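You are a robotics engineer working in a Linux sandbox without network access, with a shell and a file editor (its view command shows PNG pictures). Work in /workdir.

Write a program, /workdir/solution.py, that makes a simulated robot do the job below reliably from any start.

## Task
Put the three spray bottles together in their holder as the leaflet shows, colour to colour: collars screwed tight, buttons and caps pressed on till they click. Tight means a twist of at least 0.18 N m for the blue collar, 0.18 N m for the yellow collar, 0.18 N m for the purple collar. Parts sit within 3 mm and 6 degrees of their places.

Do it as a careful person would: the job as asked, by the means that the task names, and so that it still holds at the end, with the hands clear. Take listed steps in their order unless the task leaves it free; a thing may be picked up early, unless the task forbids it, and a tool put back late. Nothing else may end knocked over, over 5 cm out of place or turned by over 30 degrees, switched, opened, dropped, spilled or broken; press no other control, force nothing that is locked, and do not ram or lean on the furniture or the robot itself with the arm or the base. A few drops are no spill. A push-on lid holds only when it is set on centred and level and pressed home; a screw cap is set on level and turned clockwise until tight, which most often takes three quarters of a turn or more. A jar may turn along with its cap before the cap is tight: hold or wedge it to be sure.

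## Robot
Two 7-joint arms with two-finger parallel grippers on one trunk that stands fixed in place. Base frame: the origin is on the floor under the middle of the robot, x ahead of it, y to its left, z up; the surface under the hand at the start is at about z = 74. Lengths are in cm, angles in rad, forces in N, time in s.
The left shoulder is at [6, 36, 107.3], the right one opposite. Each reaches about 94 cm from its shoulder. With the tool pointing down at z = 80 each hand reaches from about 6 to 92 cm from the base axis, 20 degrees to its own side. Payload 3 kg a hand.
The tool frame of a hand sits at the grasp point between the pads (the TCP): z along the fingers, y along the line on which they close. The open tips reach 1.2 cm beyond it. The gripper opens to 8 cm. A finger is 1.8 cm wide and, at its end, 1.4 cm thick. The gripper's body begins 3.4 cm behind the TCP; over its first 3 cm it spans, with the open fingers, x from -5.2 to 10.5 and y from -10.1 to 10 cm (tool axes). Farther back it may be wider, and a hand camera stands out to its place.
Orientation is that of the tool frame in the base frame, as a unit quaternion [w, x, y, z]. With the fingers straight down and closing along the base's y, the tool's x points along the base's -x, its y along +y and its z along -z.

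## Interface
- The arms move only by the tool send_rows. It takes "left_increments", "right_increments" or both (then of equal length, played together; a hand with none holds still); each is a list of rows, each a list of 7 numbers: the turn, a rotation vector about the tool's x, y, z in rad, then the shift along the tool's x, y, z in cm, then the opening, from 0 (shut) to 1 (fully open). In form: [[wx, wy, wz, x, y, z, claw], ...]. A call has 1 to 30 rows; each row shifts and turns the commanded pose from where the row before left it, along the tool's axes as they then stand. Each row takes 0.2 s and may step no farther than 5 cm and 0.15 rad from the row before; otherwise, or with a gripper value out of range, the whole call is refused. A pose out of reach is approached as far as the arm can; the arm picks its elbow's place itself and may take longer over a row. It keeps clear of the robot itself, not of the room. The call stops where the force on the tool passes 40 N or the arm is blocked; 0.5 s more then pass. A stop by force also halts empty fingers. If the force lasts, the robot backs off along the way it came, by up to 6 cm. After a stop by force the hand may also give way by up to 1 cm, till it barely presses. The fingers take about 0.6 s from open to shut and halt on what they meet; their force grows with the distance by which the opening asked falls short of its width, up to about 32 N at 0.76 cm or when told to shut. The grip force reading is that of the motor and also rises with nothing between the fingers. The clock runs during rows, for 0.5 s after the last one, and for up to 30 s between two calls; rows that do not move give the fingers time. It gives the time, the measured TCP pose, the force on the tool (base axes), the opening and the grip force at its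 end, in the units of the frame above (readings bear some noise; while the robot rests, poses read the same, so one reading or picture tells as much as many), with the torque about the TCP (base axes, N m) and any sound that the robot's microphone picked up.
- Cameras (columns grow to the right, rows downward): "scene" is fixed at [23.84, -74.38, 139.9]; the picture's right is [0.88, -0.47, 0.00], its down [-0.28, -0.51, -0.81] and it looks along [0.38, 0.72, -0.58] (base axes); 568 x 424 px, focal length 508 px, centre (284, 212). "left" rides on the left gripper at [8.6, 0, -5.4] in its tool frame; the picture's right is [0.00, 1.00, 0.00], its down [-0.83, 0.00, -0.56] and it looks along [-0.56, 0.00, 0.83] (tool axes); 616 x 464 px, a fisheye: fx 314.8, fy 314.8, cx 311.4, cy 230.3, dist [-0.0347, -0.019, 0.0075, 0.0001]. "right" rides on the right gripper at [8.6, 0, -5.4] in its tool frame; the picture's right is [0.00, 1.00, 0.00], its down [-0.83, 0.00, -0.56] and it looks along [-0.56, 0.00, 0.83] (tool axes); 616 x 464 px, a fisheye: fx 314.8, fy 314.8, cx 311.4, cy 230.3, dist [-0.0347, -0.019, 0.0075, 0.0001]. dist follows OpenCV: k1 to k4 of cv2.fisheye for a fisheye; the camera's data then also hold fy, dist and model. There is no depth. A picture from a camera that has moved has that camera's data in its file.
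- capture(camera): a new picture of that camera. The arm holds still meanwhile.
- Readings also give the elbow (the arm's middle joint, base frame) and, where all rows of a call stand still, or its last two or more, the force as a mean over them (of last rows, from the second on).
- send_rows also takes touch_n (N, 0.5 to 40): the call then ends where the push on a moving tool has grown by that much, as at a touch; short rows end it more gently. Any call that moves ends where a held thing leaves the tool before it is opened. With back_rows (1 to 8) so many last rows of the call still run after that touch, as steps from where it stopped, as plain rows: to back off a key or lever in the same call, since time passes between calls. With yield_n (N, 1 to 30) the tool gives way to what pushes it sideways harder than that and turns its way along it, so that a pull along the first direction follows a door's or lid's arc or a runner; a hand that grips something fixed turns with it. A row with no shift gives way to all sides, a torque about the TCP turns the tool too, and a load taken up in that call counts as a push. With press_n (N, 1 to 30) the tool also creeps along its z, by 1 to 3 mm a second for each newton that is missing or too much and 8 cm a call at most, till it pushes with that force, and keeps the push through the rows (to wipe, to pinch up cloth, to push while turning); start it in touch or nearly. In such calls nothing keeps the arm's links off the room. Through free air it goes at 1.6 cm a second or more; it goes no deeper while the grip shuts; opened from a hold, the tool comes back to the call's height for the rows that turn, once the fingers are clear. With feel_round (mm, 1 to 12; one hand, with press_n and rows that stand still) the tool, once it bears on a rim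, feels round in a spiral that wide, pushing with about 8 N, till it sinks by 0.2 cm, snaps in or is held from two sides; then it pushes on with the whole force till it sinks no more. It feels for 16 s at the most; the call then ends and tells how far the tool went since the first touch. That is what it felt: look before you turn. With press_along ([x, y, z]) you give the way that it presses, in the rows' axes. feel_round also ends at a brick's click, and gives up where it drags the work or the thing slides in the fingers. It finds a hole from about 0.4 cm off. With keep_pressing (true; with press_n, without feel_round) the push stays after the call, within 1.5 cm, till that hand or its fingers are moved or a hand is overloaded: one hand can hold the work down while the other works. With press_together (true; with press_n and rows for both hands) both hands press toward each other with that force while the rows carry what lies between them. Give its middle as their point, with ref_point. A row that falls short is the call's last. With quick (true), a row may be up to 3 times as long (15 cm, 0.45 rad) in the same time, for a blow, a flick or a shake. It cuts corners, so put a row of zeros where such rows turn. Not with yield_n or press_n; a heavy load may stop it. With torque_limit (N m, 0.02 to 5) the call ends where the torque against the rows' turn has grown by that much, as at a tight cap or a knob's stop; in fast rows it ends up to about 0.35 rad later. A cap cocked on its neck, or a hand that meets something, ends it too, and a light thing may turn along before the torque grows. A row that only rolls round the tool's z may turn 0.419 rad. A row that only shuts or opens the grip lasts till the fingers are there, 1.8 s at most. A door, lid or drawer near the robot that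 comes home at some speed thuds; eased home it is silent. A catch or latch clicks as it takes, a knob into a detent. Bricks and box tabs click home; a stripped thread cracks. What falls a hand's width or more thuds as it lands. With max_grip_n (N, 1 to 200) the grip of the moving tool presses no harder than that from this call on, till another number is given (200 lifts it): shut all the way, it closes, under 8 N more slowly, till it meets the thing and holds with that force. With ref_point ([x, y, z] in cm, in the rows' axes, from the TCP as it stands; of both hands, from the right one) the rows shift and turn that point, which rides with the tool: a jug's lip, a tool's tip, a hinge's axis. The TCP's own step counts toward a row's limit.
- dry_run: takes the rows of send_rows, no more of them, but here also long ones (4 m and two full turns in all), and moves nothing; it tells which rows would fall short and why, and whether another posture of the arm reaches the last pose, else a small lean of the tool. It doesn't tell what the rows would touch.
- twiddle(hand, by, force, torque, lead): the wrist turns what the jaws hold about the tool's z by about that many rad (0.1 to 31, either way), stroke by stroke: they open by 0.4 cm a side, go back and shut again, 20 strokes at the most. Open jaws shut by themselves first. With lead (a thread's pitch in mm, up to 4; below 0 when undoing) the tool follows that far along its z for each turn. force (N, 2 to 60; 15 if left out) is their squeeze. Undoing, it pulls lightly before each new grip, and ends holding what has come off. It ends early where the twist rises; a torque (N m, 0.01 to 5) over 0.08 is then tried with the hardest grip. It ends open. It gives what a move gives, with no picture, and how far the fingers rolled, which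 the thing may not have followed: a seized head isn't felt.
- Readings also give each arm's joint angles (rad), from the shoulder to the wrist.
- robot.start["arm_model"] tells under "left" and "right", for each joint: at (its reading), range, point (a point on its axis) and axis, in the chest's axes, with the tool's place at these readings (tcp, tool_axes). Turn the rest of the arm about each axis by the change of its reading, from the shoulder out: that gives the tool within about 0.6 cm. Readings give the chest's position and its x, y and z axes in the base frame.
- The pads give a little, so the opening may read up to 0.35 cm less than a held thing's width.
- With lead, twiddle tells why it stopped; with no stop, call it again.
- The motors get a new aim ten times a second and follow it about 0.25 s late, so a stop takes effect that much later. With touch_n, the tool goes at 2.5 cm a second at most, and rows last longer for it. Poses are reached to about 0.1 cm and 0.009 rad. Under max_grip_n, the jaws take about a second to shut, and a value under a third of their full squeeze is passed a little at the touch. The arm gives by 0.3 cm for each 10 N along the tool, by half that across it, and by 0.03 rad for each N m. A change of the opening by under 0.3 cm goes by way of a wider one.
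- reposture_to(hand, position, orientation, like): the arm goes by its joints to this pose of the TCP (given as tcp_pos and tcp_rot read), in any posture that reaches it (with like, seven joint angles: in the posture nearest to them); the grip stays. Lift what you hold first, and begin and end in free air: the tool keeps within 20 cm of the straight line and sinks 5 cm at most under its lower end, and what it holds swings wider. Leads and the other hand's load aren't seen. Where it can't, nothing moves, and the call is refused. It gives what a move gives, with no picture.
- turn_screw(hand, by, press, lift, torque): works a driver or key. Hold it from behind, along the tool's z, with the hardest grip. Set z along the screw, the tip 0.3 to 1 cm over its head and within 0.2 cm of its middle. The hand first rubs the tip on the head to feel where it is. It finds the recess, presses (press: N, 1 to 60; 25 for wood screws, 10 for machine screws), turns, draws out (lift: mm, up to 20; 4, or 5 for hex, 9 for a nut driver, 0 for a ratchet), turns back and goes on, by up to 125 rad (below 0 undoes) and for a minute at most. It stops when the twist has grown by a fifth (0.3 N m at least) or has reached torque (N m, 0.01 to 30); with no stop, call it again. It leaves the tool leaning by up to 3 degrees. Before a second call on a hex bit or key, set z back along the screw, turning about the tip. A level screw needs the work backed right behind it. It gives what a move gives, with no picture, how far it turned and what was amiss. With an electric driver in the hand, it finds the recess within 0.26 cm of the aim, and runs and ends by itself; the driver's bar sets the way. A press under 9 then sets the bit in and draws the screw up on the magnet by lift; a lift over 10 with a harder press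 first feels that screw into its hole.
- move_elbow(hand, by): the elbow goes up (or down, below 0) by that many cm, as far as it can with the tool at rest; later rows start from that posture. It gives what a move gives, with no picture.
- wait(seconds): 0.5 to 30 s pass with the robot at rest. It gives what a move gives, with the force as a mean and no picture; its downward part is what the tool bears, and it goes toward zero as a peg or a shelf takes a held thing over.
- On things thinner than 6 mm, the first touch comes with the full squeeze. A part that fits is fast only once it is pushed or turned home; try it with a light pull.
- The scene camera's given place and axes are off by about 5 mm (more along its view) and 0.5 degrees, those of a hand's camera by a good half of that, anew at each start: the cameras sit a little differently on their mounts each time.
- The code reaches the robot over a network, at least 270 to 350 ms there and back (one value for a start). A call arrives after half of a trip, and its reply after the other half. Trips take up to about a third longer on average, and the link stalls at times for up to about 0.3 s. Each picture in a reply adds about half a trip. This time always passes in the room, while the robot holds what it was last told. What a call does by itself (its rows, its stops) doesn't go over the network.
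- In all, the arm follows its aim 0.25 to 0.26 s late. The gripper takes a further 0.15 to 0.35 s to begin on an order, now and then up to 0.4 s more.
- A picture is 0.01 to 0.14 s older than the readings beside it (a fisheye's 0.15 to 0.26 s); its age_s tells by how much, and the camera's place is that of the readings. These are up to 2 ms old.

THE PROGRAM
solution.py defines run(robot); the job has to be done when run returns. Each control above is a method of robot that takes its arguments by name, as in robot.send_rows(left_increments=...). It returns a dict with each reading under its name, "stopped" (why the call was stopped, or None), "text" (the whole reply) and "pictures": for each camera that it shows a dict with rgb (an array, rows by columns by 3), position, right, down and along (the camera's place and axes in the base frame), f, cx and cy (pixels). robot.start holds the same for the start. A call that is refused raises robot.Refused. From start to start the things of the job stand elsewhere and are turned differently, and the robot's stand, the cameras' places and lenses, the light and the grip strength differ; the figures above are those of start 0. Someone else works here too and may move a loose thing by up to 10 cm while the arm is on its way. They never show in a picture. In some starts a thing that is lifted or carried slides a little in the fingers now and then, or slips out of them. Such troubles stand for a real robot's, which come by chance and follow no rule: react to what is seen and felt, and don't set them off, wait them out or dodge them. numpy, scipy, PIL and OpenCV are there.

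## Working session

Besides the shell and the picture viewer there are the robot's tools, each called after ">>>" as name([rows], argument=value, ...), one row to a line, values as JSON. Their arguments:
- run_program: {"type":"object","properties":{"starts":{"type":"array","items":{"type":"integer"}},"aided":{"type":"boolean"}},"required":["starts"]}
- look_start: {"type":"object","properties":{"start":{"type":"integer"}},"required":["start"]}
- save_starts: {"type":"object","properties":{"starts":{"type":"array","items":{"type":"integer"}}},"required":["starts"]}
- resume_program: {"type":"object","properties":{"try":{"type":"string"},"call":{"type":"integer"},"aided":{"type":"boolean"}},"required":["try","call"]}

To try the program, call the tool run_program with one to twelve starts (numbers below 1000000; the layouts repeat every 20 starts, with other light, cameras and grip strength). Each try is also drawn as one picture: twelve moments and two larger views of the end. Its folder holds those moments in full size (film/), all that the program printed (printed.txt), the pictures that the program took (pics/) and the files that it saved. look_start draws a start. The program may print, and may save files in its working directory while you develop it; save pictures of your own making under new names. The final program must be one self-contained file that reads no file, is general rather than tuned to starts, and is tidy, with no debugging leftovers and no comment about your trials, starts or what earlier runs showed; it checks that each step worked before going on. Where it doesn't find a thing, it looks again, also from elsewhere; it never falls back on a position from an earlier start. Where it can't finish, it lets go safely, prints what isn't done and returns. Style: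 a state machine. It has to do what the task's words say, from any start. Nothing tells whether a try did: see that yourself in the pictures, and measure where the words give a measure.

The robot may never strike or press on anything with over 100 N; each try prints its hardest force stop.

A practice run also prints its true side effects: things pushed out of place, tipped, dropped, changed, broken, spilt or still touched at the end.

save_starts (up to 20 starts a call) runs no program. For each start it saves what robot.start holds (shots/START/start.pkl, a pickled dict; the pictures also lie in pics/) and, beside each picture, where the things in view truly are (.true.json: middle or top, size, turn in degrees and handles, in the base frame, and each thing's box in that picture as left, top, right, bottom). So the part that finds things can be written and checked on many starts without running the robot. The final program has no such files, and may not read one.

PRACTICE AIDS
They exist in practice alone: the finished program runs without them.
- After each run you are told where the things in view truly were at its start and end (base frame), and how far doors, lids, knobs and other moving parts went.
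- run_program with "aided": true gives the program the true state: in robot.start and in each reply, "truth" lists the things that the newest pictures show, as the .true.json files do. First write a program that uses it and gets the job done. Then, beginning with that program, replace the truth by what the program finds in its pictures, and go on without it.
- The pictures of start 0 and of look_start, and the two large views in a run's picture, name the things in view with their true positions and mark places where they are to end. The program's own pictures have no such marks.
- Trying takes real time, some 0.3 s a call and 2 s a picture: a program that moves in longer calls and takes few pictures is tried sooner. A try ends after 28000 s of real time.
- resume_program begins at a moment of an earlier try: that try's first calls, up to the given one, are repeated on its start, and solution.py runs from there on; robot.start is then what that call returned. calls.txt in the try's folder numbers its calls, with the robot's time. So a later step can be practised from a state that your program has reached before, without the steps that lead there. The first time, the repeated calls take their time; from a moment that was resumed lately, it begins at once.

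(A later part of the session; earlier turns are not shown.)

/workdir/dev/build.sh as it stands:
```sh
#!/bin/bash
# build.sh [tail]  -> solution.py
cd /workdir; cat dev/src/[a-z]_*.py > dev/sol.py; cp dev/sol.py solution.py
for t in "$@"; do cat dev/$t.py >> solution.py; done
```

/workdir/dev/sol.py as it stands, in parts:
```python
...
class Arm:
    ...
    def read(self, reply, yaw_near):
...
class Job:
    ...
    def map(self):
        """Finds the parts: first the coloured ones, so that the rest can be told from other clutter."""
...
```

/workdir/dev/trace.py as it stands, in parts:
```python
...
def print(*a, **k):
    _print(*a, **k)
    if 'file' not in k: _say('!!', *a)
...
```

>>> run_program(starts=[6,2,14,26], aided=true)

```text
start 6: the program ran to its end; ended at 1035 s after 418 calls; force stops 0; side effects: none; picture: runs/045_start6/film.png
truly, at the start (base frame, cm): blue bottle middle [63.4, 25.9, 78.6], turned 50.0 degrees; spray pump middle [54.6, -39.0, 80.9], turned -87.0 degrees; yellow bottle middle [64.0, -20.9, 78.6], turned 110.0 degrees; spray pump middle [54.9, -44.5, 80.9], turned -87.0 degrees; purple bottle middle [39.8, 19.1, 78.6], turned -17.0 degrees; spray pump middle [55.2, -50.0, 80.9], turned -87.0 degrees; blue collar middle [64.0, -7.5, 75.1], turned -112.0 degrees; spray button middle [47.8, -12.7, 74.7], turned 177.0 degrees; blue cap middle [45.7, -43.3, 75.8], turned 171.0 degrees; yellow collar middle [41.3, -3.1, 75.1], turned -65.0 degrees; spray button middle [59.3, -10.2, 74.7], turned 86.0 degrees; yellow cap middle [42.9, -25.4, 75.8], turned -77.0 degrees; purple collar middle [38.3, -11.0, 75.1], turned 166.0 degrees; spray button middle [60.4, -30.6, 74.7], turned -72.0 degrees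; purple cap middle [62.8, -35.4, 75.8], turned 166.0 degrees; pump stand middle [54.9, -44.5, 78.8], turned -87.0 degrees
truly, at the end (base frame, cm): blue bottle middle [53.8, -3.5, 79.4], turned -1.0 degrees; spray pump middle [53.8, -3.5, 81.2], turned -27.0 degrees; yellow bottle middle [53.8, -12.0, 79.4], turned 179.0 degrees; spray pump middle [53.8, -12.0, 81.2], turned -60.0 degrees; purple bottle middle [53.9, -20.5, 79.4], turned 0.0 degrees; spray pump middle [53.8, -20.5, 81.2], turned -46.0 degrees; blue collar middle [53.8, -3.5, 83.9], turned 134.0 degrees; spray button middle [53.8, -12.0, 86.6], turned 132.0 degrees; blue cap middle [53.8, -3.5, 86.4], turned -158.0 degrees; yellow collar middle [53.8, -12.0, 83.9], turned -45.0 degrees; spray button middle [53.8, -20.5, 86.6], turned 98.0 degrees; yellow cap middle [53.8, -12.0, 86.4], turned -44.0 degrees; purple collar middle [53.9, -20.5, 83.9], turned -153.0 degrees; spray button middle [53.8, -3.5, 86.6], turned -109.0 degrees; purple cap middle [53.9, -20.5, 86.4], turned 40.0 degrees; dryer arm middle [42.9, 55.4, 75.9], turned -90.0 degrees
approach: the yellow collar is not where it was seen
all three bottles are put together

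start 2: the program ran to its end; ended at 1228 s after 516 calls; force stops 0; side effects: none; picture: runs/045_start2/film.png
truly, at the start (base frame, cm): blue bottle middle [56.2, -7.6, 78.6], turned -38.0 degrees; spray pump middle [49.6, -30.7, 80.9], turned -85.0 degrees; yellow bottle middle [53.0, 22.0, 78.6], turned -30.0 degrees; spray pump middle [50.1, -36.2, 80.9], turned -85.0 degrees; purple bottle middle [44.2, 37.8, 78.6], turned -112.0 degrees; spray pump middle [50.5, -41.7, 80.9], turned -85.0 degrees; blue collar middle [53.1, 4.5, 75.1], turned 175.0 degrees; spray button middle [37.3, -24.8, 74.7], turned 58.0 degrees; blue cap middle [37.0, -16.6, 75.8], turned -148.0 degrees; yellow collar middle [30.0, 5.3, 75.1], turned -20.0 degrees; spray button middle [30.8, -33.6, 74.7], turned -126.0 degrees; yellow cap middle [34.4, -39.9, 75.8], turned 168.0 degrees; purple collar middle [64.6, 20.9, 75.1], turned 128.0 degrees; spray button middle [53.2, -21.2, 74.7], turned -123.0 degrees; purple cap middle [35.1, -7.0, 75.8], turned 90.0 degrees; pump stand middle [50.1, -36.2, 78.8], turned -85.0 degrees
truly, at the end (base frame, cm): blue bottle middle [43.8, 1.5, 79.4], turned -91.0 degrees; yellow bottle middle [43.8, -7.0, 79.4], turned -91.0 degrees; spray pump middle [43.8, -15.5, 81.2], turned -57.0 degrees; purple bottle middle [43.8, -15.4, 79.4], turned 180.0 degrees; spray pump middle [43.8, -7.0, 81.2], turned -58.0 degrees; blue collar middle [43.8, 1.5, 83.9], turned -141.0 degrees; spray button middle [43.8, -15.5, 86.6], turned -98.0 degrees; blue cap middle [43.8, 1.5, 86.4], turned 155.0 degrees; yellow collar middle [43.8, -7.0, 83.9], turned -35.0 degrees; spray button middle [43.8, -7.0, 86.6], turned -119.0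 degrees; yellow cap middle [43.8, -7.0, 86.4], turned -152.0 degrees; purple collar middle [43.8, -15.4, 83.9], turned 78.0 degrees; purple cap middle [43.8, -15.4, 86.4], turned 135.0 degrees; blue sock peg middle [51.4, 54.1, 78.8], turned -90.0 degrees; peg stand middle [53.8, 61.0, 77.4], turned -90.0 degrees; pump stand middle [46.7, -34.4, 78.8], turned -85.0 degrees
carry: the purple bottle has slid too far in the fingers
park: the purple bottle has left the fingers
carry: the yellow bottle has slid too far in the fingers
carry: the blue collar has left the fingers
all three bottles are put together

start 14: the program ran to its end; ended at 971 s after 419 calls; force stops 0; side effects: none; picture: runs/045_start14/film.png
truly, at the start (base frame, cm): blue bottle middle [47.6, 25.8, 78.6], turned 138.0 degrees; spray pump middle [60.1, -19.1, 80.9], turned -109.0 degrees; yellow bottle middle [28.7, 11.4, 78.6], turned -128.0 degrees; spray pump middle [58.3, -24.3, 80.9], turned -109.0 degrees; purple bottle middle [51.2, 5.1, 78.6], turned -114.0 degrees; spray pump middle [56.5, -29.5, 80.9], turned -109.0 degrees; blue collar middle [62.7, 4.3, 75.1], turned -161.0 degrees; spray button middle [59.2, -9.9, 74.7], turned 135.0 degrees; blue cap middle [34.8, -25.4, 75.8], turned -44.0 degrees; yellow collar middle [33.2, 32.2, 75.1], turned 2.0 degrees; spray button middle [33.2, -11.3, 74.7], turned -13.0 degrees; yellow cap middle [27.6, -25.4, 75.8], turned 29.0 degrees; purple collar middle [35.1, -3.4, 75.1], turned 62.0 degrees; spray button middle [35.0, -16.5, 74.7], turned 4.0 degrees; purple cap middle [53.3, -4.0, 75.8], turned -161.0 degrees; pump stand middle [58.3, -24.3, 78.8], turned -109.0 degrees
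truly, at the end (base frame, cm): blue bottle middle [43.9, 11.5, 79.4], turned 90.0 degrees; yellow bottle middle [43.9, 2.9, 79.4], turned 180.0 degrees; spray pump middle [43.7, -5.6, 81.2], turned -78.0 degrees; purple bottle middle [43.8, -5.5, 79.4], turned -90.0 degrees; spray pump middle [43.8, 2.9, 81.2], turned -79.0 degrees; blue collar middle [43.9, 11.5, 83.9], turned -143.0 degrees; spray button middle [43.8, 11.5, 86.6], turned -126.0 degrees; blue cap middle [43.9, 11.5, 86.4], turned -11.0 degrees; yellow collar middle [43.9, 2.9, 83.9], turned -44.0 degrees; spray button middle [43.8, 2.9, 86.6], turned -12.0 degrees; yellow cap middle [43.9, 2.9, 86.4], turned 41.0 degrees; purple collar middle [43.8, -5.5, 83.9], turned 4.0 degrees; spray button middle [43.7, -5.6, 86.6], turned 16.0 degrees; purple cap middle [43.8, -5.5, 86.4], turned 109.0 degrees; dryer arm middle [42.5, 70.4, 75.9], turned -90.0 degrees; dryer arm middle [37.7, 70.4, 75.9], turned -90.0 degrees
all three bottles are put together

start 26: the program ran to its end; ended at 1011 s after 391 calls; force stops 0; side effects: none; picture: runs/045_start26/film.png
truly, at the start (base frame, cm): blue bottle middle [63.4, 25.9, 78.6], turned 50.0 degrees; spray pump middle [54.6, -39.0, 80.9], turned -87.0 degrees; yellow bottle middle [64.0, -20.9, 78.6], turned 110.0 degrees; spray pump middle [54.9, -44.5, 80.9], turned -87.0 degrees; purple bottle middle [39.8, 19.1, 78.6], turned -17.0 degrees; spray pump middle [55.2, -50.0, 80.9], turned -87.0 degrees; blue collar middle [64.0, -7.5, 75.1], turned -112.0 degrees; spray button middle [47.8, -12.7, 74.7], turned 177.0 degrees; blue cap middle [45.7, -43.3, 75.8], turned 171.0 degrees; yellow collar middle [41.3, -3.1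, 75.1], turned -65.0 degrees; spray button middle [59.3, -10.2, 74.7], turned 86.0 degrees; yellow cap middle [42.9, -25.4, 75.8], turned -77.0 degrees; purple collar middle [38.3, -11.0, 75.1], turned 166.0 degrees; spray button middle [60.4, -30.6, 74.7], turned -72.0 degrees; purple cap middle [62.8, -35.4, 75.8], turned 166.0 degrees; spray leaflet middle [83.5, 0.6, 87.3], turned -97.0 degrees
truly, at the end (base frame, cm): blue bottle middle [53.8, -3.5, 79.4], turned -1.0 degrees; spray pump middle [53.8, -3.5, 81.2], turned -39.0 degrees; yellow bottle middle [53.8, -12.0, 79.4], turned 179.0 degrees; spray pump middle [53.9, -12.0, 81.2], turned -46.0 degrees; purple bottle middle [53.8, -20.5, 79.4], turned 179.0 degrees; spray pump middle [53.9, -20.5, 81.2], turned -69.0 degrees; blue collar middle [53.8, -3.5, 83.9], turned 133.0 degrees; spray button middle [53.9, -12.0, 86.6], turned 132.0 degrees; blue cap middle [53.8, -3.5, 86.4], turned -147.0 degrees; yellow collar middle [53.8, -12.0, 83.9], turned -90.0 degrees; spray button middle [53.9, -20.5, 86.6], turned 98.0 degrees; yellow cap middle [53.8, -12.0, 86.4], turned -66.0 degrees; purple collar middle [53.8, -20.5, 83.9], turned 26.0 degrees; spray button middle [53.8, -3.5, 86.6], turned -127.0 degrees; purple cap middle [53.8, -20.5, 86.4], turned 163.0 degrees; pump stand middle [57.9, -46.9, 78.8], turned -87.0 degrees
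all three bottles are put together
```

```bash
cd /workdir; for s in 6 2 14 26; do echo == $s; grep -A9 "INJECTED SLIDE" runs/045_start$s/trace.txt | grep -E "INJ|touch_n=8"| cut -c1-200; done; cat dev/src/b_vision.py
```

```text
== 6
INJECTED SLIDE ('right', array([ 54.9, -44.4,  83.7]), array([ 52.44, -41.51,  83.7 ]), array([ 54.9, -44.4,  83.7]))
   r103 t=253.8 n=21 p=[ 52.46 -41.41  83.75] y=1.62 pt=0.00 w=5.59 f=[ 0.1  0.4 -2.9] mz=-0.03 q35=-0.0,-0.0 touch_n=8
== 2
INJECTED SLIDE ('right', array([ 50.06, -36.23,  83.7 ]), array([ 46.88, -34.16,  83.7 ]), array([ 50.06, -36.23,  83.7 ]))
   r189 t=449.8 n=20 p=[ 46.75 -34.26  83.74] y=1.65 pt=-0.00 w=5.59 f=[0.1 0.2 1.2] mz=0.05 q35=-0.8,0.4 touch_n=8
== 14
INJECTED SLIDE ('right', array([ 58.28, -24.27,  83.7 ]), array([ 58.89, -28.02,  83.7 ]), array([ 58.28, -24.27,  83.7 ]))
   r286 t=729.0 n=20 p=[ 58.78 -28.13  83.65] y=1.24 pt=-0.00 w=5.59 f=[ 0.4 -0.1 -2.4] mz=0.03 q35=-0.3,0.2 touch_n=8
== 26
INJECTED SLIDE ('right', array([ 54.88, -44.53,  83.7 ]), array([ 57.87, -46.88,  83.7 ]), array([ 54.88, -44.53,  83.7 ]))
   r43 t=110.0 n=20 p=[ 57.88 -46.99  83.74] y=1.63 pt=0.01 w=5.59 f=[ 0.1 -0.5 -2. ] mz=-0.04 q35=0.2,-0.2 touch_n=8


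# ---------------------------------------------------------------- pictures

class Camera:
    """A hand's camera: its stated seat on the tool, and what calibration adds to that."""

    def __init__(self, picture, tool_pos, tool_rot):
        self.seat_rot = tool_rot.T @ self.axes(picture)
        self.seat_pos = tool_rot.T @ (np.array(picture["position"]) - tool_pos)
        self.correction = np.zeros(6)
        self.table_tint = np.zeros(3)

    @staticmethod
    def axes(picture):
        left, _, right = np.linalg.svd([picture[key] for key in ("right", "down", "along")])
        return (left @ right).T

    def learn_table(self, views):
        """The commonest tint on the table's plane is the table's; colours are judged against it."""
        points = lattice(np.arange(30.0, 70), np.arange(-40.0, 40), [TABLE]).reshape(-1, 3)
        tints = np.vstack([view.pick(view.tint, points[view.sees(points)]) for view in views])
        counts, *bins = np.histogram2d(*tints[:, :2].T, bins=200, range=[(-1, 1)] * 2)
        peak = np.unravel_index(ndimage.gaussian_filter(counts, 2).argmax(), counts.shape)
        near = np.hypot(*(tints[:, :2] - [bins[0][peak[0]], bins[1][peak[1]]]).T) < 0.05
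        self.table_tint = np.median(tints[near], axis=0)


class View:
    """One picture of a hand's camera."""
    LABELS = ("other", "table", "white", "wood") + COLOURS

    def __init__(self, picture, camera, opening):
        self.camera, self.rgb = camera, np.asarray(picture["rgb"])
        self.focal, self.lens = picture["f"], picture["dist"]
        self.middle = np.array([picture["cx"], picture["cy"]])
        self.stated_eye, self.stated_axes = np.array(picture["position"]), Camera.axes(picture)
        self.tool_rot = self.stated_axes @ camera.seat_rot.T
        self.tool_pos = self.stated_eye - self.tool_rot @ camera.seat_pos
        self.hand = [replace(box, half=box.half + 0.1).placed(self.tool_pos, self.tool_rot)
                     for box in finger_boxes(opening) + PALM]

    @property
    def eye(self):
        return self.stated_eye + self.stated_axes @ self.camera.correction[:3]

    @property
    def axes(self):
        return self.stated_axes @ turned(self.camera.correction[3:])

    def project(self, points):
        local = (points - self.eye) @ self.axes
        off_axis = np.hypot(local[..., 0], local[..., 1]) + 1e-12
        angle = np.arctan2(off_axis, local[..., 2])
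        bent = angle * np.polyval([*self.lens[::-1], 1.0], np.minimum(angle * angle, 2.0))
        return self.middle + (self.focal * bent / off_axis)[..., None] * local[..., :2]

    def pixel_size(self, point):
        return np.linalg.norm(self.eye - point) / self.focal

    def sees(self, points, blockers=()):
        spots = self.project(points)
        seen = ((spots > 6) & (spots < np.array(self.rgb.shape[1::-1]) - 7)).all(-1)
        seen &= np.linalg.norm(spots - self.middle, axis=-1) < 0.96 * self.focal
        eye = self.eye
        for blocker in [*self.hand, *blockers]:
            seen[seen] = ~blocker.covers(eye, points[seen])
        return seen

    def pick(self, image, points):
        column, row = np.moveaxis(np.rint(self.project(points)).astype(int), -1, 0)
        return image[row.clip(0, image.shape[0] - 1), column.clip(0, image.shape[1] - 1)]

    @cached_property
    def smooth(self):
        return cv2.GaussianBlur(self.rgb.astype(np.float32), (0, 0), 0.6)

    @cached_property
    def tint(self):
        """Logarithms of red over green, blue over green, and green."""
        red, green, blue = np.moveaxis(np.log(cv2.GaussianBlur(self.smooth, (0, 0), 0.6) + 4), -1, 0)
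        return np.dstack([red - green, blue - green, green])

    @cached_property
    def labels(self):
        red, blue, light = np.moveaxis(self.tint - self.camera.table_tint, -1, 0)
        strength = np.hypot(red - 0.09, blue - 0.09)
        hue = np.degrees(np.arctan2(blue - 0.09, red - 0.09))
        tests = [np.hypot(red, 0.6 * blue) < 0.045,
                 (strength < 0.13) & (red > 0.03) & (light > -0.8),
                 (strength > 0.16) & (hue > -67) & (hue < -35),
                 (strength > 0.12) & (hue > 100),
                 (strength > 0.22) & (hue > -100) & (hue <= -67),
                 (strength > 0.12) & (hue > 45) & (hue <= 100)]
        return np.select(tests, range(1, len(self.LABELS))).astype(np.uint8)

    def shows(self, points, label):
        return self.pick(self.labels, points) == self.LABELS.index(label)

    def patches(self, colour):
        return ndimage.binary_fill_holes(self.labels == self.LABELS.index(colour))

    @cached_property
    def faintest(self):
        """The least contrast that counts as an edge; it is lower in the shade."""
        return np.minimum(3.0, 1.0 + 0.022 * cv2.GaussianBlur(self.smooth.mean(2), (0, 0), 2.0))

    @cached_property
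    def grain(self):
        """The way that edges run at each pixel, as a doubled angle that saturates with contrast."""
        image = cv2.GaussianBlur(self.smooth, (0, 0), 0.8)
        across, down = (cv2.Sobel(image, -1, dx, 1 - dx, scale=0.125) for dx in (1, 0))
        xx, yy, xy = (across * across).sum(2), (down * down).sum(2), (across * down).sum(2)
        doubled = np.dstack([xx - yy, 2 * xy]) / (xx + yy + self.faintest ** 2)[..., None]
        return cv2.GaussianBlur(doubled, (0, 0), 0.8)

    def normals(self, edges):
        along = unit(self.project(edges[:, :3] + 0.01 * edges[:, 3:]) - self.project(edges[:, :3]))
        return np.column_stack([-along[:, 1], along[:, 0]])

    def agreement(self, edges, shifts):
        """How well the picture's edges run along the given ones, for each shift of these."""
        x, y = self.normals(edges).T
        grain = self.pick(self.grain, edges[None, :, :3] + shifts[:, None])
        return (grain[..., 0] * (x * x - y * y) + grain[..., 1] * 2 * x * y).sum(1)

    def misses(self, edges, reach):
        """How many pixels beside each given edge point the picture has an edge (nan: none)."""
        normals, steps = self.normals(edges), np.arange(-reach - 1, reach + 1.1, 0.5)
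        paths = self.project(edges[:, :3])[:, None] + steps[None, :, None] * normals[:, None]
        along = (normals[:, ::-1] * [1, -1])[:, None]
        profile = sum(cv2.remap(self.smooth, (paths + k * along).astype(np.float32), None,
                                cv2.INTER_CUBIC, borderMode=cv2.BORDER_REPLICATE) for k in (-1, 0, 1))
        slope = np.linalg.norm(profile[:, 2:] - profile[:, :-2], axis=2) / 3
        before, here, after, steps = slope[:, :-2], slope[:, 1:-1], slope[:, 2:], steps[2:-2]
        peaks = here * (here >= np.maximum(before, after)) * np.exp(-0.5 * (steps / reach) ** 2)
        best = np.arange(len(edges)), peaks.argmax(1)
        bend = np.minimum(before[best] - 2 * here[best] + after[best], -1e-6)
        clear = peaks[best] > self.pick(self.faintest, edges[:, :3])
        return np.where(clear, steps[best[1]] + (before[best] - after[best]) / bend / 4, np.nan)

    def slopes(self, edges):
        """Pixels that each edge point moves across its edge for a shift of 1 cm along each axis."""
        points, normals = edges[:, :3], self.normals(edges)
        moved = self.project(points[None] + 0.01 * np.eye(3)[:, None]) - self.project(points)
        return 100 * (moved * normals).sum(-1).T

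    def edges_of(self, things, blockers=()):
        """The edges of things that this picture should show."""
        edges = [thing.outline(self.eye) for thing in things]
        return np.vstack([own[self.sees(own[:, :3], [*blockers, *(t for t in things if t is not thing)])]
                          for thing, own in zip(things, edges)])


# ---------------------------------------------------------------- fitting models to pictures

def robust_step(slopes, misses, drift, leeway):
    """The least-squares step that discounts stray edges and keeps drift within its leeway."""
    found = np.isfinite(misses)
    slopes, misses = slopes[found], misses[found]
    stiffness, step = 1 / np.maximum(leeway, 1e-5) ** 2, np.zeros(len(drift))
    for width in (3.0, 1.5, 0.8, 0.5, 0.5):
        weighted = slopes.T / (1 + ((misses - slopes @ step) / width) ** 2)
        step = np.linalg.solve(weighted @ slopes + np.diag(stiffness), weighted @ misses - stiffness * drift)
    return step


def moved(things, motion):
    """Things shifted, and turned about the first one's origin, as one body."""
    pivot, rot = things[0].pos, turned(motion[3:])
    return [replace(t, pos=pivot + motion[:3] + rot @ (t.pos - pivot), rot=rot @ t.rot) for t in things]


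def fit(views, things, leeway, blockers=(), axes=np.eye(3), drift=None):
    """Moves things as one body onto the pictures' edges.

    leeway holds the expected error along and about the given axes. Returns the moved things and
    the share of their edge points that the pictures bear out.
    """
    drift = np.zeros(6) if drift is None else drift
    for reach in (3.5, 2.5, 2.0, 2.0):
        slopes, misses = [], []
        for view in views:
            edges = view.edges_of(things, blockers)
            if len(edges):
                slope = view.slopes(edges)
                slopes.append(np.hstack([slope @ axes, np.cross(edges[:, :3] - things[0].pos, slope) @ axes]))
                misses.append(view.misses(edges, reach))
        if sum(map(len, misses)) < 12:
            return things, 0.0
        slopes, misses = np.vstack(slopes), np.concatenate(misses)
        step = robust_step(slopes, misses, drift, np.array(leeway))
        things, drift = moved(things, np.r_[axes @ step[:3], axes @ step[3:]]), drift + step
    return things, float(np.mean(np.abs(misses - slopes @ step) < 1.0))


def best_shift(views, things, shifts, blockers=()):
    """The shift at which things agree best with the pictures' edges, and that agreement."""
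    total, count = np.zeros(len(shifts)), 0
    for view in views:
        edges = view.edges_of(things, blockers)
        if len(edges):
            total, count = total + view.agreement(edges, shifts), count + len(edges)
    return shifts[total.argmax()], total.max() / max(count, 12)


def locate(views, guesses, reach, blockers=(), spin=0.0):
    """Searches round each guess (a list of things) on its level, and fits the best one there."""
    step = 2.0 * min(view.pixel_size(guesses[0][0].pos) for view in views)
    shifts = lattice(spread(reach, step), spread(reach, step), [0.0]).reshape(-1, 3)
    trials = [(*best_shift(views, guess, shifts, blockers), guess) for guess in guesses]
    shift, _, guess = max(trials, key=lambda trial: trial[1])
    return fit(views, moved(guess, np.r_[shift, 0, 0, 0]), (0.3, 0.3, 0, 0, 0, spin), blockers)


def locate_held(view, part, blockers):
    """Fits a part that sits between the fingers as it is thought to. Returns it with its support."""
    (still,), support = fit([view], [part], (0.04, 0.03, 0.02, 0.004, 0.004, 0.01), blockers, view.tool_rot)
    return still, support


def pixels_apart(view, part, other):
    ends = [view.project(np.array([p.at(p.shape.bottom), p.at(p.shape.top)])) for p in (part, other)]
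    return np.linalg.norm(ends[0] - ends[1], axis=1).max()


def locate_slipped(view, part, blockers):
    """The pose of a held part if it seems to have slid down or swung between the fingers, else None."""
    axes, (_, support) = view.tool_rot, locate_held(view, part, blockers)
    shift, _ = best_shift([view], [part], np.outer(np.arange(-0.4, 2.0, 0.03), -UP), blockers)
    leeway = (0.02, 0.02, 0.1, 0.004, 0.004, 0.01)
    (slid,), better = fit([view], [replace(part, pos=part.pos + shift)], leeway, blockers)
    if abs(slid.pos[2] - part.pos[2]) > 0.15 and better > max(support + 0.03, 0.6):
        return slid
    if support > 0.6:
        return None
    shifts = lattice(spread(0.9, 0.06), [0.0], 0.6 + spread(1.2, 0.06)).reshape(-1, 3) @ axes.T
    trials = []
    for angle in spread(0.6, 0.06):
        rot = turned(angle * axes[:, 1])
        swung = replace(part, pos=view.tool_pos + rot @ (part.pos - view.tool_pos), rot=rot @ part.rot)
        shift, agreement = best_shift([view], [swung], shifts, blockers)
        trials.append((agreement, replace(swung, pos=swung.pos + shift)))
    fits = [fit([view], [guess], (0.2, 0.03, 0.2, 0.004, 0.06, 0.01), blockers, axes)
            for _, guess in sorted(trials, key=lambda trial: -trial[0])[:4]]
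    (swung,), better = max(fits, key=lambda found: found[1])
    return swung if better > max(support + 0.2, 0.6) and pixels_apart(view, part, swung) > 5 else None


def calibrate(camera, views, holder):
    """Finds the camera's true seat and the holder's place from pictures of the holder.

    Returns the holder and the share of its edge points that the pictures bear out.
    """
    leeway, drift = np.array([0.4, 0.4, 0.6, 0.01, 0.01, 0.01, 2.0, 2.0, 0.1]), np.zeros(9)
    drift[:6] = camera.correction
    sightings = []
    for view in views:
        rough, _ = locate([view], [moved([holder], np.r_[0, 0, 0, turn * UP]) for turn in spread(0.04, 0.02)],
                          1.2, spin=0.1)
        (exact,), support = fit([view], rough, (0.5, 0.5, 0.8, 0.01, 0.01, 0.03))
        if support > 0.5 and len(view.edges_of([exact])) > 70:
            sightings.append((view, exact))
    if len(sightings) < 2:
        return holder, 0.0
    for round_ in range(6):
        slopes, misses = [], []
        for view, exact in sightings:
            seen = view.sees(exact.outline(view.eye)[:, :3])
            edges = holder.outline(view.eye)[seen]
            if round_ == 0:
                offsets = view.project(exact.outline(view.eye)[seen, :3]) - view.project(edges[:, :3])
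                misses.append((offsets * view.normals(edges)).sum(1))
            else:
                misses.append(view.misses(edges, 2.0))
            slope, points = view.slopes(edges), edges[:, :3]
            slopes.append(np.hstack([-slope @ view.axes, -np.cross(points - view.eye, slope) @ view.axes,
< truncated lines 291-341 >
... = WORKSPACE + (TABLE + Holder.HEIGHT) * UP
    strip = np.mean(Holder.STRIP[:2])
    maps = [(share(views, top, colour), [(0, y + along) for along in spread(2.6, 0.65)])
            for colour, y in Holder.SPACING.items()]
    wood = [(x - strip, y) for x in (-1.5, 0, 1.5, 3) for y in (-12, -5.5, -4.2, -3, 3, 4.2, 5.5, 12)]
    maps.append((share(views, top, "wood"), wood))
    x, y, angle, score = best_pattern(maps, maps[1][0] > 0.3, spread(math.pi, 0.035))
    pos = np.array([x, y, TABLE + Holder.HEIGHT]) - spun(angle) @ [strip, 0, 0]
    return Holder(pos, spun(angle)) if score > 0.4 else None


def find_stand(views, count):
    """Finds the stand by its wooden top and the white pumps in it, of which there are at least count."""
    top = WORKSPACE + (TABLE + Stand.HEIGHT) * UP
    wood = share(views, top, "wood")
    board = [(x, y) for x in (-2.1, 2.1) for y in spread(8.2, 2.05)]
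    board += [(x, y) for x in (-1, 0, 1) for y in (-8.2, -2.75, 2.75, 8.2)]
    pumps = [(x, slot + y) for slot in Stand.SLOTS for x, y in itertools.product((-0.5, 0, 0.5), repeat=2)]
    maps = [(wood ** 2, board), (share(views, top + 0.3 * UP, "white"), pumps)]
    anchors = ndimage.uniform_filter(wood, 9) > 0.4
    x, y, angle, score = best_pattern(maps, anchors, spread(math.pi / 2, 0.035))
    return Stand(np.array([x, y, TABLE + Stand.HEIGHT]), spun(angle)) if score > 0.3 * math.sqrt(count) else None


def stand_is_gone(views, stand):
    """Tells whether the pictures show the place of the stand's top, and little wood there."""
    board = lattice([-2.1, 2.1], spread(8.2, 2.05), [0.0]).reshape(-1, 3) @ stand.rot.T + stand.pos
    seen = np.any([view.sees(board) for view in views], axis=0)
    return seen.mean() > 0.5 and share(views, board[seen], "wood").mean() < 0.55


def bare_table(views):
    """The cells of the workspace where some picture shows the table itself."""
    cells = WORKSPACE + TABLE * UP
    return ndimage.binary_opening(share(views, cells, "table") > 0.15, np.ones((2, 2)))


def find_leaflet(views, bare):
    along = spread(Leaflet.HALF - 1, 2.0)
    front = [(x, y) for x in (-0.6, -1.5) for y in along]
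    beside = [(x, y * (Leaflet.HALF + gap)) for x in (1, 3, 5) for y in (-1, 1) for gap in (0.6, 1.5)]
    sheet = [(x, y) for x in (0.6, 1.5, 5) for y in along]
    paper = share(views, WORKSPACE + TABLE * UP, "white")
    free = bare.astype(float)
    maps = [(free, front), (free, beside), (1 - free, sheet), (np.sqrt(paper), sheet)]
    anchors = ndimage.binary_dilation(bare) & (ndimage.maximum_filter(paper, 5) > 0.5)
    anchors &= ndimage.binary_dilation(~bare)
    x, y, angle, score = best_pattern(maps, anchors, spread(0.7, 0.025))
    return Leaflet(np.array([x, y, TABLE]), spun(angle)) if score > 0.6 else None


def colour_spots(views, kind, colour, cells, blockers):
    """Free places on the table where a part may stand, judged by colour alone, likeliest first."""
    shape = SHAPES[kind]
    core = cells + (TABLE + (0.85 if kind in ("bottle", "button") else 0.5) * shape.top) * UP
    blur = 0.35 * min(shape.radius, 1.5) / CELL
    inner = ndimage.gaussian_filter(share(views, core, colour, blockers), blur)
    score = inner - 0.8 * ndimage.gaussian_filter(inner, 1.5 * shape.radius / CELL)
    peaks = (score == ndimage.maximum_filter(score, 3)) & (score > 0.08)
    spots = (cells + TABLE * UP)[peaks][np.argsort(-score[peaks])]
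    for box in boxes_of(blockers):
        spots = spots[box.gap(spots + 0.3 * UP) > 0.3]
    around = share(views, spots[:, None] + circle(shape.radius + 1.0, 0)[:, :3], "table")
    return spots[(around > 0).mean(1) > 0.35]


def colour_match(views, part, blockers):
    """The share of the part's inside that shows in its colour."""
    radius, bottom, top = part.shape.tiers[{"bottle": 1, "pump": 3}.get(part.kind, 0)]
    heights = (0.0, 0.5) if part.kind == "bottle" else (0.4, 0.9)
    inside = np.vstack([circle(0.6 * radius, bottom + k * (top - bottom))[:, :3] for k in heights])
    points = inside @ part.rot.T + part.pos
    seen = [view.sees(points, blockers) for view in views]
    hits = sum((mask & view.shows(points, part.colour)).sum() for view, mask in zip(views, seen))
    return hits / np.sum(seen) if np.sum(seen) > 0.6 * len(points) else 0.0


def nearest_views(views, part, blockers):
    views = [view for view in views if view.sees(part.at(0.7 * part.shape.top)[None], blockers)[0]]
    return sorted(views, key=lambda view: np.linalg.norm(view.eye - part.pos))[:5]


def spins_of(part, angles):
    """The part turned about the vertical through its middle."""
    return [[part.posed(spun(angle) @ part.rot)] for angle in angles]


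def credit(views, part, blockers):
    """How far a fit can be trusted, by the part's colour and by how large it shows."""
    pixels = sum(2 * part.shape.radius / view.pixel_size(part.pos) for view in views)
    return min(1.0, colour_match(views, part, blockers) / 0.6) * min(1.0, pixels / 20)


def sight_part(views, guess, reach, blockers):
    """Looks for a part near a guess. Returns it with a score between 0 and 1."""
    views = nearest_views(views, guess, blockers)
    if not views:
        return guess, 0.0
    angles = spread(math.pi / 4, math.pi / 20)[1:] if guess.kind == "bottle" else (0.0,)
    (part,), support = locate(views, spins_of(guess, angles), reach, blockers, 0.1 * (len(angles) > 1))
    return part, support * credit(views, part, blockers)


def resight(view, part, blockers):
    """A known part as a close picture shows it; None if it has gone, and unchanged if it is hidden."""
    if len(view.edges_of([part], blockers)) < 0.4 * len(part.outline(view.eye)):
        return part
    angles = spread(0.2, 0.1) if part.kind == "bottle" or part.lying else (0.0,)
    (seen,), support = locate([view], spins_of(part, angles), 1.0, blockers, 0.1 * (len(angles) > 1))
    return seen if support + 0.25 * colour_match([view], seen, blockers) > 0.68 else None


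def sight_seated(views, seat, stack, blockers):
    """Looks for a part on its seat or right above it. Returns it with a score between 0 and 1."""
    views = nearest_views(views, seat, blockers)
    if not views:
        return seat, 0.0
    guesses = [[replace(seat, pos=seat.pos + rise * UP)] for rise in np.arange(0, seat.shape.snug + 0.3, 0.1)]
    found, _ = locate(views, guesses, 0.15, blockers + stack)
    (part,), support = fit(views, found, (0.1, 0.1, 0.1, 0.02, 0.02, 0), blockers + stack)
    return part, support * credit(views, part, blockers)


def find_parts(views, kind, colour, blockers, cells=WORKSPACE):
    """The upright parts of a kind and colour on the table, each with its score, best first."""
    spots = colour_spots(views, kind, colour, cells, blockers)[:10 if colour == "white" else 4]
    found = [sight_part(views, Part(kind, colour, pos), 1.5 if kind == "bottle" else 1.0, blockers)
             for pos in spots]
    found.sort(key=lambda item: -item[1])
    return [(part, score) for i, (part, score) in enumerate(found)
            if all(np.linalg.norm(part.pos - other.pos) > part.shape.radius for other, _ in found[:i])]


# ---------------------------------------------------------------- finding a part that has fallen

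def colour_clouds(views, model, centre, reach, things):
    """Places round a point that show a part's colour from all sides, likeliest first."""
    heights = np.arange(TABLE + 0.7, TABLE + (15 if model.kind == "pump" else 8.5), CELL)
    points = lattice(centre[0] + spread(reach, CELL), centre[1] + spread(reach, CELL), heights)
    shown = np.array([view.pick(view.patches(model.colour), points) for view in views])
    some = shown.sum(0) > 1
    spots, votes, doubts = points[some], 0, 0
    alike = [thing for thing in things
             if isinstance(thing, Leaflet) or isinstance(thing, Part) and thing.colour == model.colour]
    for view, hit in zip(views, shown[:, some]):
        seen = view.sees(spots, things)
        behind = view.eye + (spots - view.eye) * (view.eye[2] - TABLE) / (view.eye[2] - spots[:, 2:])
        votes, doubts = votes + (seen & hit & view.sees(behind, alike)), doubts + (seen & ~hit)
    cloud = np.zeros(some.shape)
    cloud[some] = np.clip(votes - 1 - 2 * doubts, 0, 2) / 2
    size = model.shape.width / 2 / CELL
    score = ndimage.gaussian_filter(cloud, 0.5 * size) - ndimage.gaussian_filter(cloud, 1.5 * size)
    peaks = (score == ndimage.maximum_filter(score, 3 + 2 * int(size))) & (score > 0.04)
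    spots = points[peaks]
    spots = spots[np.argsort(-score[peaks] / (15 + np.linalg.norm(spots - centre, axis=1)))]
    for box in boxes_of(things):
        spots = spots[box.gap(spots) > 0.2]
    return spots


def shrink_into(views, maps, part, blockers, freedom):
    """Moves a part till it shows inside the patches of its colour; also tells how far it still sticks out.

    maps hold each pixel's distance from those patches; freedom marks the shifts and turns allowed.
    """
    spacing = max(0.7, 0.6 * part.shape.radius)
    skin = np.vstack([box.skin(spacing) for box in Part(*part.name, np.zeros(3)).boxes()])
    scale = np.diag([1.0] * 3 + [1 / part.shape.top] * 3)[:, np.flatnonzero(freedom)]
    for _ in range(2):
        arms = skin @ part.rot.T + part.pos - part.middle
        seen = [view.sees(part.middle + arms, blockers) for view in views]

        def excess(amounts):
            motion = scale @ amounts
            points = part.middle + motion[:3] + arms @ turned(motion[3:]).T
            beside = [ndimage.map_coordinates(image, view.project(points[mask]).T[::-1], order=1, mode="nearest")
                      * view.pixel_size(part.middle) for view, image, mask in zip(views, maps, seen)]
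            return np.concatenate([*beside, 3 * (TABLE - 0.1 - points[:, 2]).clip(0), 0.03 * amounts])

        start = np.full(scale.shape[1], 0.1)
        result = optimize.least_squares(excess, start, loss="soft_l1", f_scale=0.1, ftol=0.01)
        motion = scale @ result.x
        part = replace(part, pos=part.pos + motion[:3]).posed(turned(motion[3:]) @ part.rot)
    return part, np.abs(result.fun).mean()


def resting_poses(model, spot, things):
    """A part upright, upside down and lying in several ways, on whatever is under a spot."""
    tops = [box.centre[2] + box.extent[2] for box in boxes_of(things)
            if box.gap(np.r_[spot[:2], box.centre[2]]) < 0.3]
    levels = {TABLE, max([TABLE] + [top for top in tops if top < spot[2]])}
    rots = [spun(angle) @ turned([0, model.shape.lying_tilt, 0]) for angle in np.arange(8) * math.pi / 4]
    if model.kind != "pump":
        angles = (0.0, math.pi / 4) if model.kind == "bottle" else (0.0,)
        rots += [spun(angle) * [1, up, up] for angle in angles for up in (1, -1)]
    parts = [replace(model, pos=model.pos + spot - model.middle).posed(rot) for rot in rots]
    return [replace(part, pos=part.pos + (level - part.lowest) * UP) for part in parts for level in levels]


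def likeliest(trials, count):
    """Of parts with their errors, the best ones that differ in axis or height."""
    parts = [part for part, _ in sorted(trials, key=lambda trial: trial[1])]
    return [part for i, part in enumerate(parts)
            if all(part.rot[:, 2] @ other.rot[:, 2] < 0.98 or abs(part.pos[2] - other.pos[2]) > 0.3
                   for other in parts[:i])][:count]


def plausibility(views, part, blockers):
    """Lowers the score of a fit that shows little, lacks the colour or lies in what could be taken for it."""
    shown = sum(len(view.edges_of([part], blockers)) / (1 + len(part.outline(view.eye))) for view in views)
    least_gap = 0.35 * min(part.shape.width, part.shape.top)
    rivals = [thing for thing in blockers if not isinstance(thing, Part) or thing.colour == part.colour]
    apart = all(box.gap(part.middle) > least_gap for box in boxes_of(rivals) + [TABLE_TOP])
    return apart * min(1.0, shown / 1.5) * credit(views, part, blockers)


def pin_down(views, maps, model, spot, blockers):
    """The pose of a part at a spot, with its score: at rest on something level, or else propped up."""
    trials = [shrink_into(views, maps, part, blockers, (1, 1, 0, 0, 0, 1))
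              for part in resting_poses(model, spot, blockers)]
    lying = likeliest([trial for trial in trials if trial[0].lying], 4)
    fits = []
    for part in lying + likeliest([trial for trial in trials if not trial[0].lying], 4):
        step = 0.2 / (part.shape.top - part.shape.bottom)
        angles = spread(0.3, step) if part.lying or part.kind == "bottle" else (0.0,)
        fits.append(locate(views, spins_of(part, angles), 0.6, blockers, 0.1 * (len(angles) > 1)))
    starts = [replace(part, pos=part.pos + spot - part.middle) for part in lying]
    for part in likeliest([shrink_into(views, maps, start, blockers, [1] * 6) for start in starts], 2):
        found, support = fit(views, [part], (0.3, 0.3, 0.3, 0.15, 0.15, 0.15), blockers)
        fits.append((found, support - 0.1))
    scored = [(part, support * plausibility(views, part, blockers)) for (part,), support in fits]
    return max(scored, key=lambda item: item[1])


def hollowness(view, part, height, blockers):
    """How patchily an end face of a part is lit, and how squarely the picture shows it."""
    radius, outward = part.shape.radius, part.rot[:, 2] * (1 if height else -1)
    rings = np.vstack([circle(k * radius, height)[:, :3] for k in (0.1, 0.3, 0.5, 0.7)])
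    face = rings @ part.rot.T + part.pos
    squareness = unit(view.eye - part.at(height)) @ outward
    if squareness < 0.35 or not view.sees(face, blockers).all():
        return 0.0, 0.0
    light, plane = np.log(view.pick(view.smooth.mean(2), face) + 4), rings * [1, 1, 0] + UP
    return np.std(light - plane @ np.linalg.lstsq(plane, light, rcond=None)[0]), squareness


def right_way_round(views, part, blockers):
    """A cap or a button has much the same outline both ways round; its open end is the one with shade in it."""
    if part.kind not in ("cap", "button"):
        return part
    ends = [(sign, *hollowness(view, part, height, blockers))
            for view in views for sign, height in ((1, 0.0), (-1, part.shape.top))]
    agrees = sum(sign * weight * (hollow - 0.07) for sign, hollow, weight in ends) >= 0
    return part if agrees else part.posed(part.rot * [1, -1, -1])


def find_fallen(views, model, centre, reach, things):
    """Parts like the model in any pose round a point, each with its score, best first."""
    maps, found = [ndimage.distance_transform_edt(~view.patches(model.colour)) for view in views], []
    for spot in colour_clouds(views, model, centre, reach, things)[:7 if reach > 10 else 3] if views else ():
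        blockers = [thing for thing in things
                    if not isinstance(thing, Part) or np.linalg.norm(thing.pos - spot) < 20]
        part, score = pin_down(views, maps, model, spot, blockers)
        found.append((right_way_round(views, part, blockers), score))
    return sorted(found, key=lambda item: -item[1])
```

```bash
cd /workdir; dev/build.sh trace; python - <<'E'
import ast,re,collections
src=open('/workdir/dev/sol.py').read(); t=ast.parse(src)
names=collections.Counter(re.findall(r'[A-Za-z_]\w*',src))
defs=set()
for n in ast.walk(t):
    if isinstance(n,(ast.FunctionDef,ast.ClassDef)): defs.add(n.name)
    if isinstance(n,ast.Name) and isinstance(n.ctx,ast.Store): defs.add(n.id)
    if isinstance(n,ast.Attribute) and isinstance(n.ctx,ast.Store): defs.add(n.attr)
    if isinstance(n,ast.alias): defs.add((n.asname or n.name).split('.')[0])
print([d for d in defs if names[d]<2])
for f in ast.walk(t):
    if isinstance(f,ast.FunctionDef):
        loads={n.id for n in ast.walk(f) if isinstance(n,ast.Name) and isinstance(n.ctx,ast.Load)}
        st={n.id for n in ast.walk(f) if isinstance(n,ast.Name) and isinstance(n.ctx,ast.Store)}|{a.arg for a in f.args.args}
        u=st-loads-{'_','self'}
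        if u: print(f.name,u)
print(len(src.splitlines()), max(map(len,src.splitlines())))
E
```

```text
['__str__']
outline {'eye'}
2199 117
```

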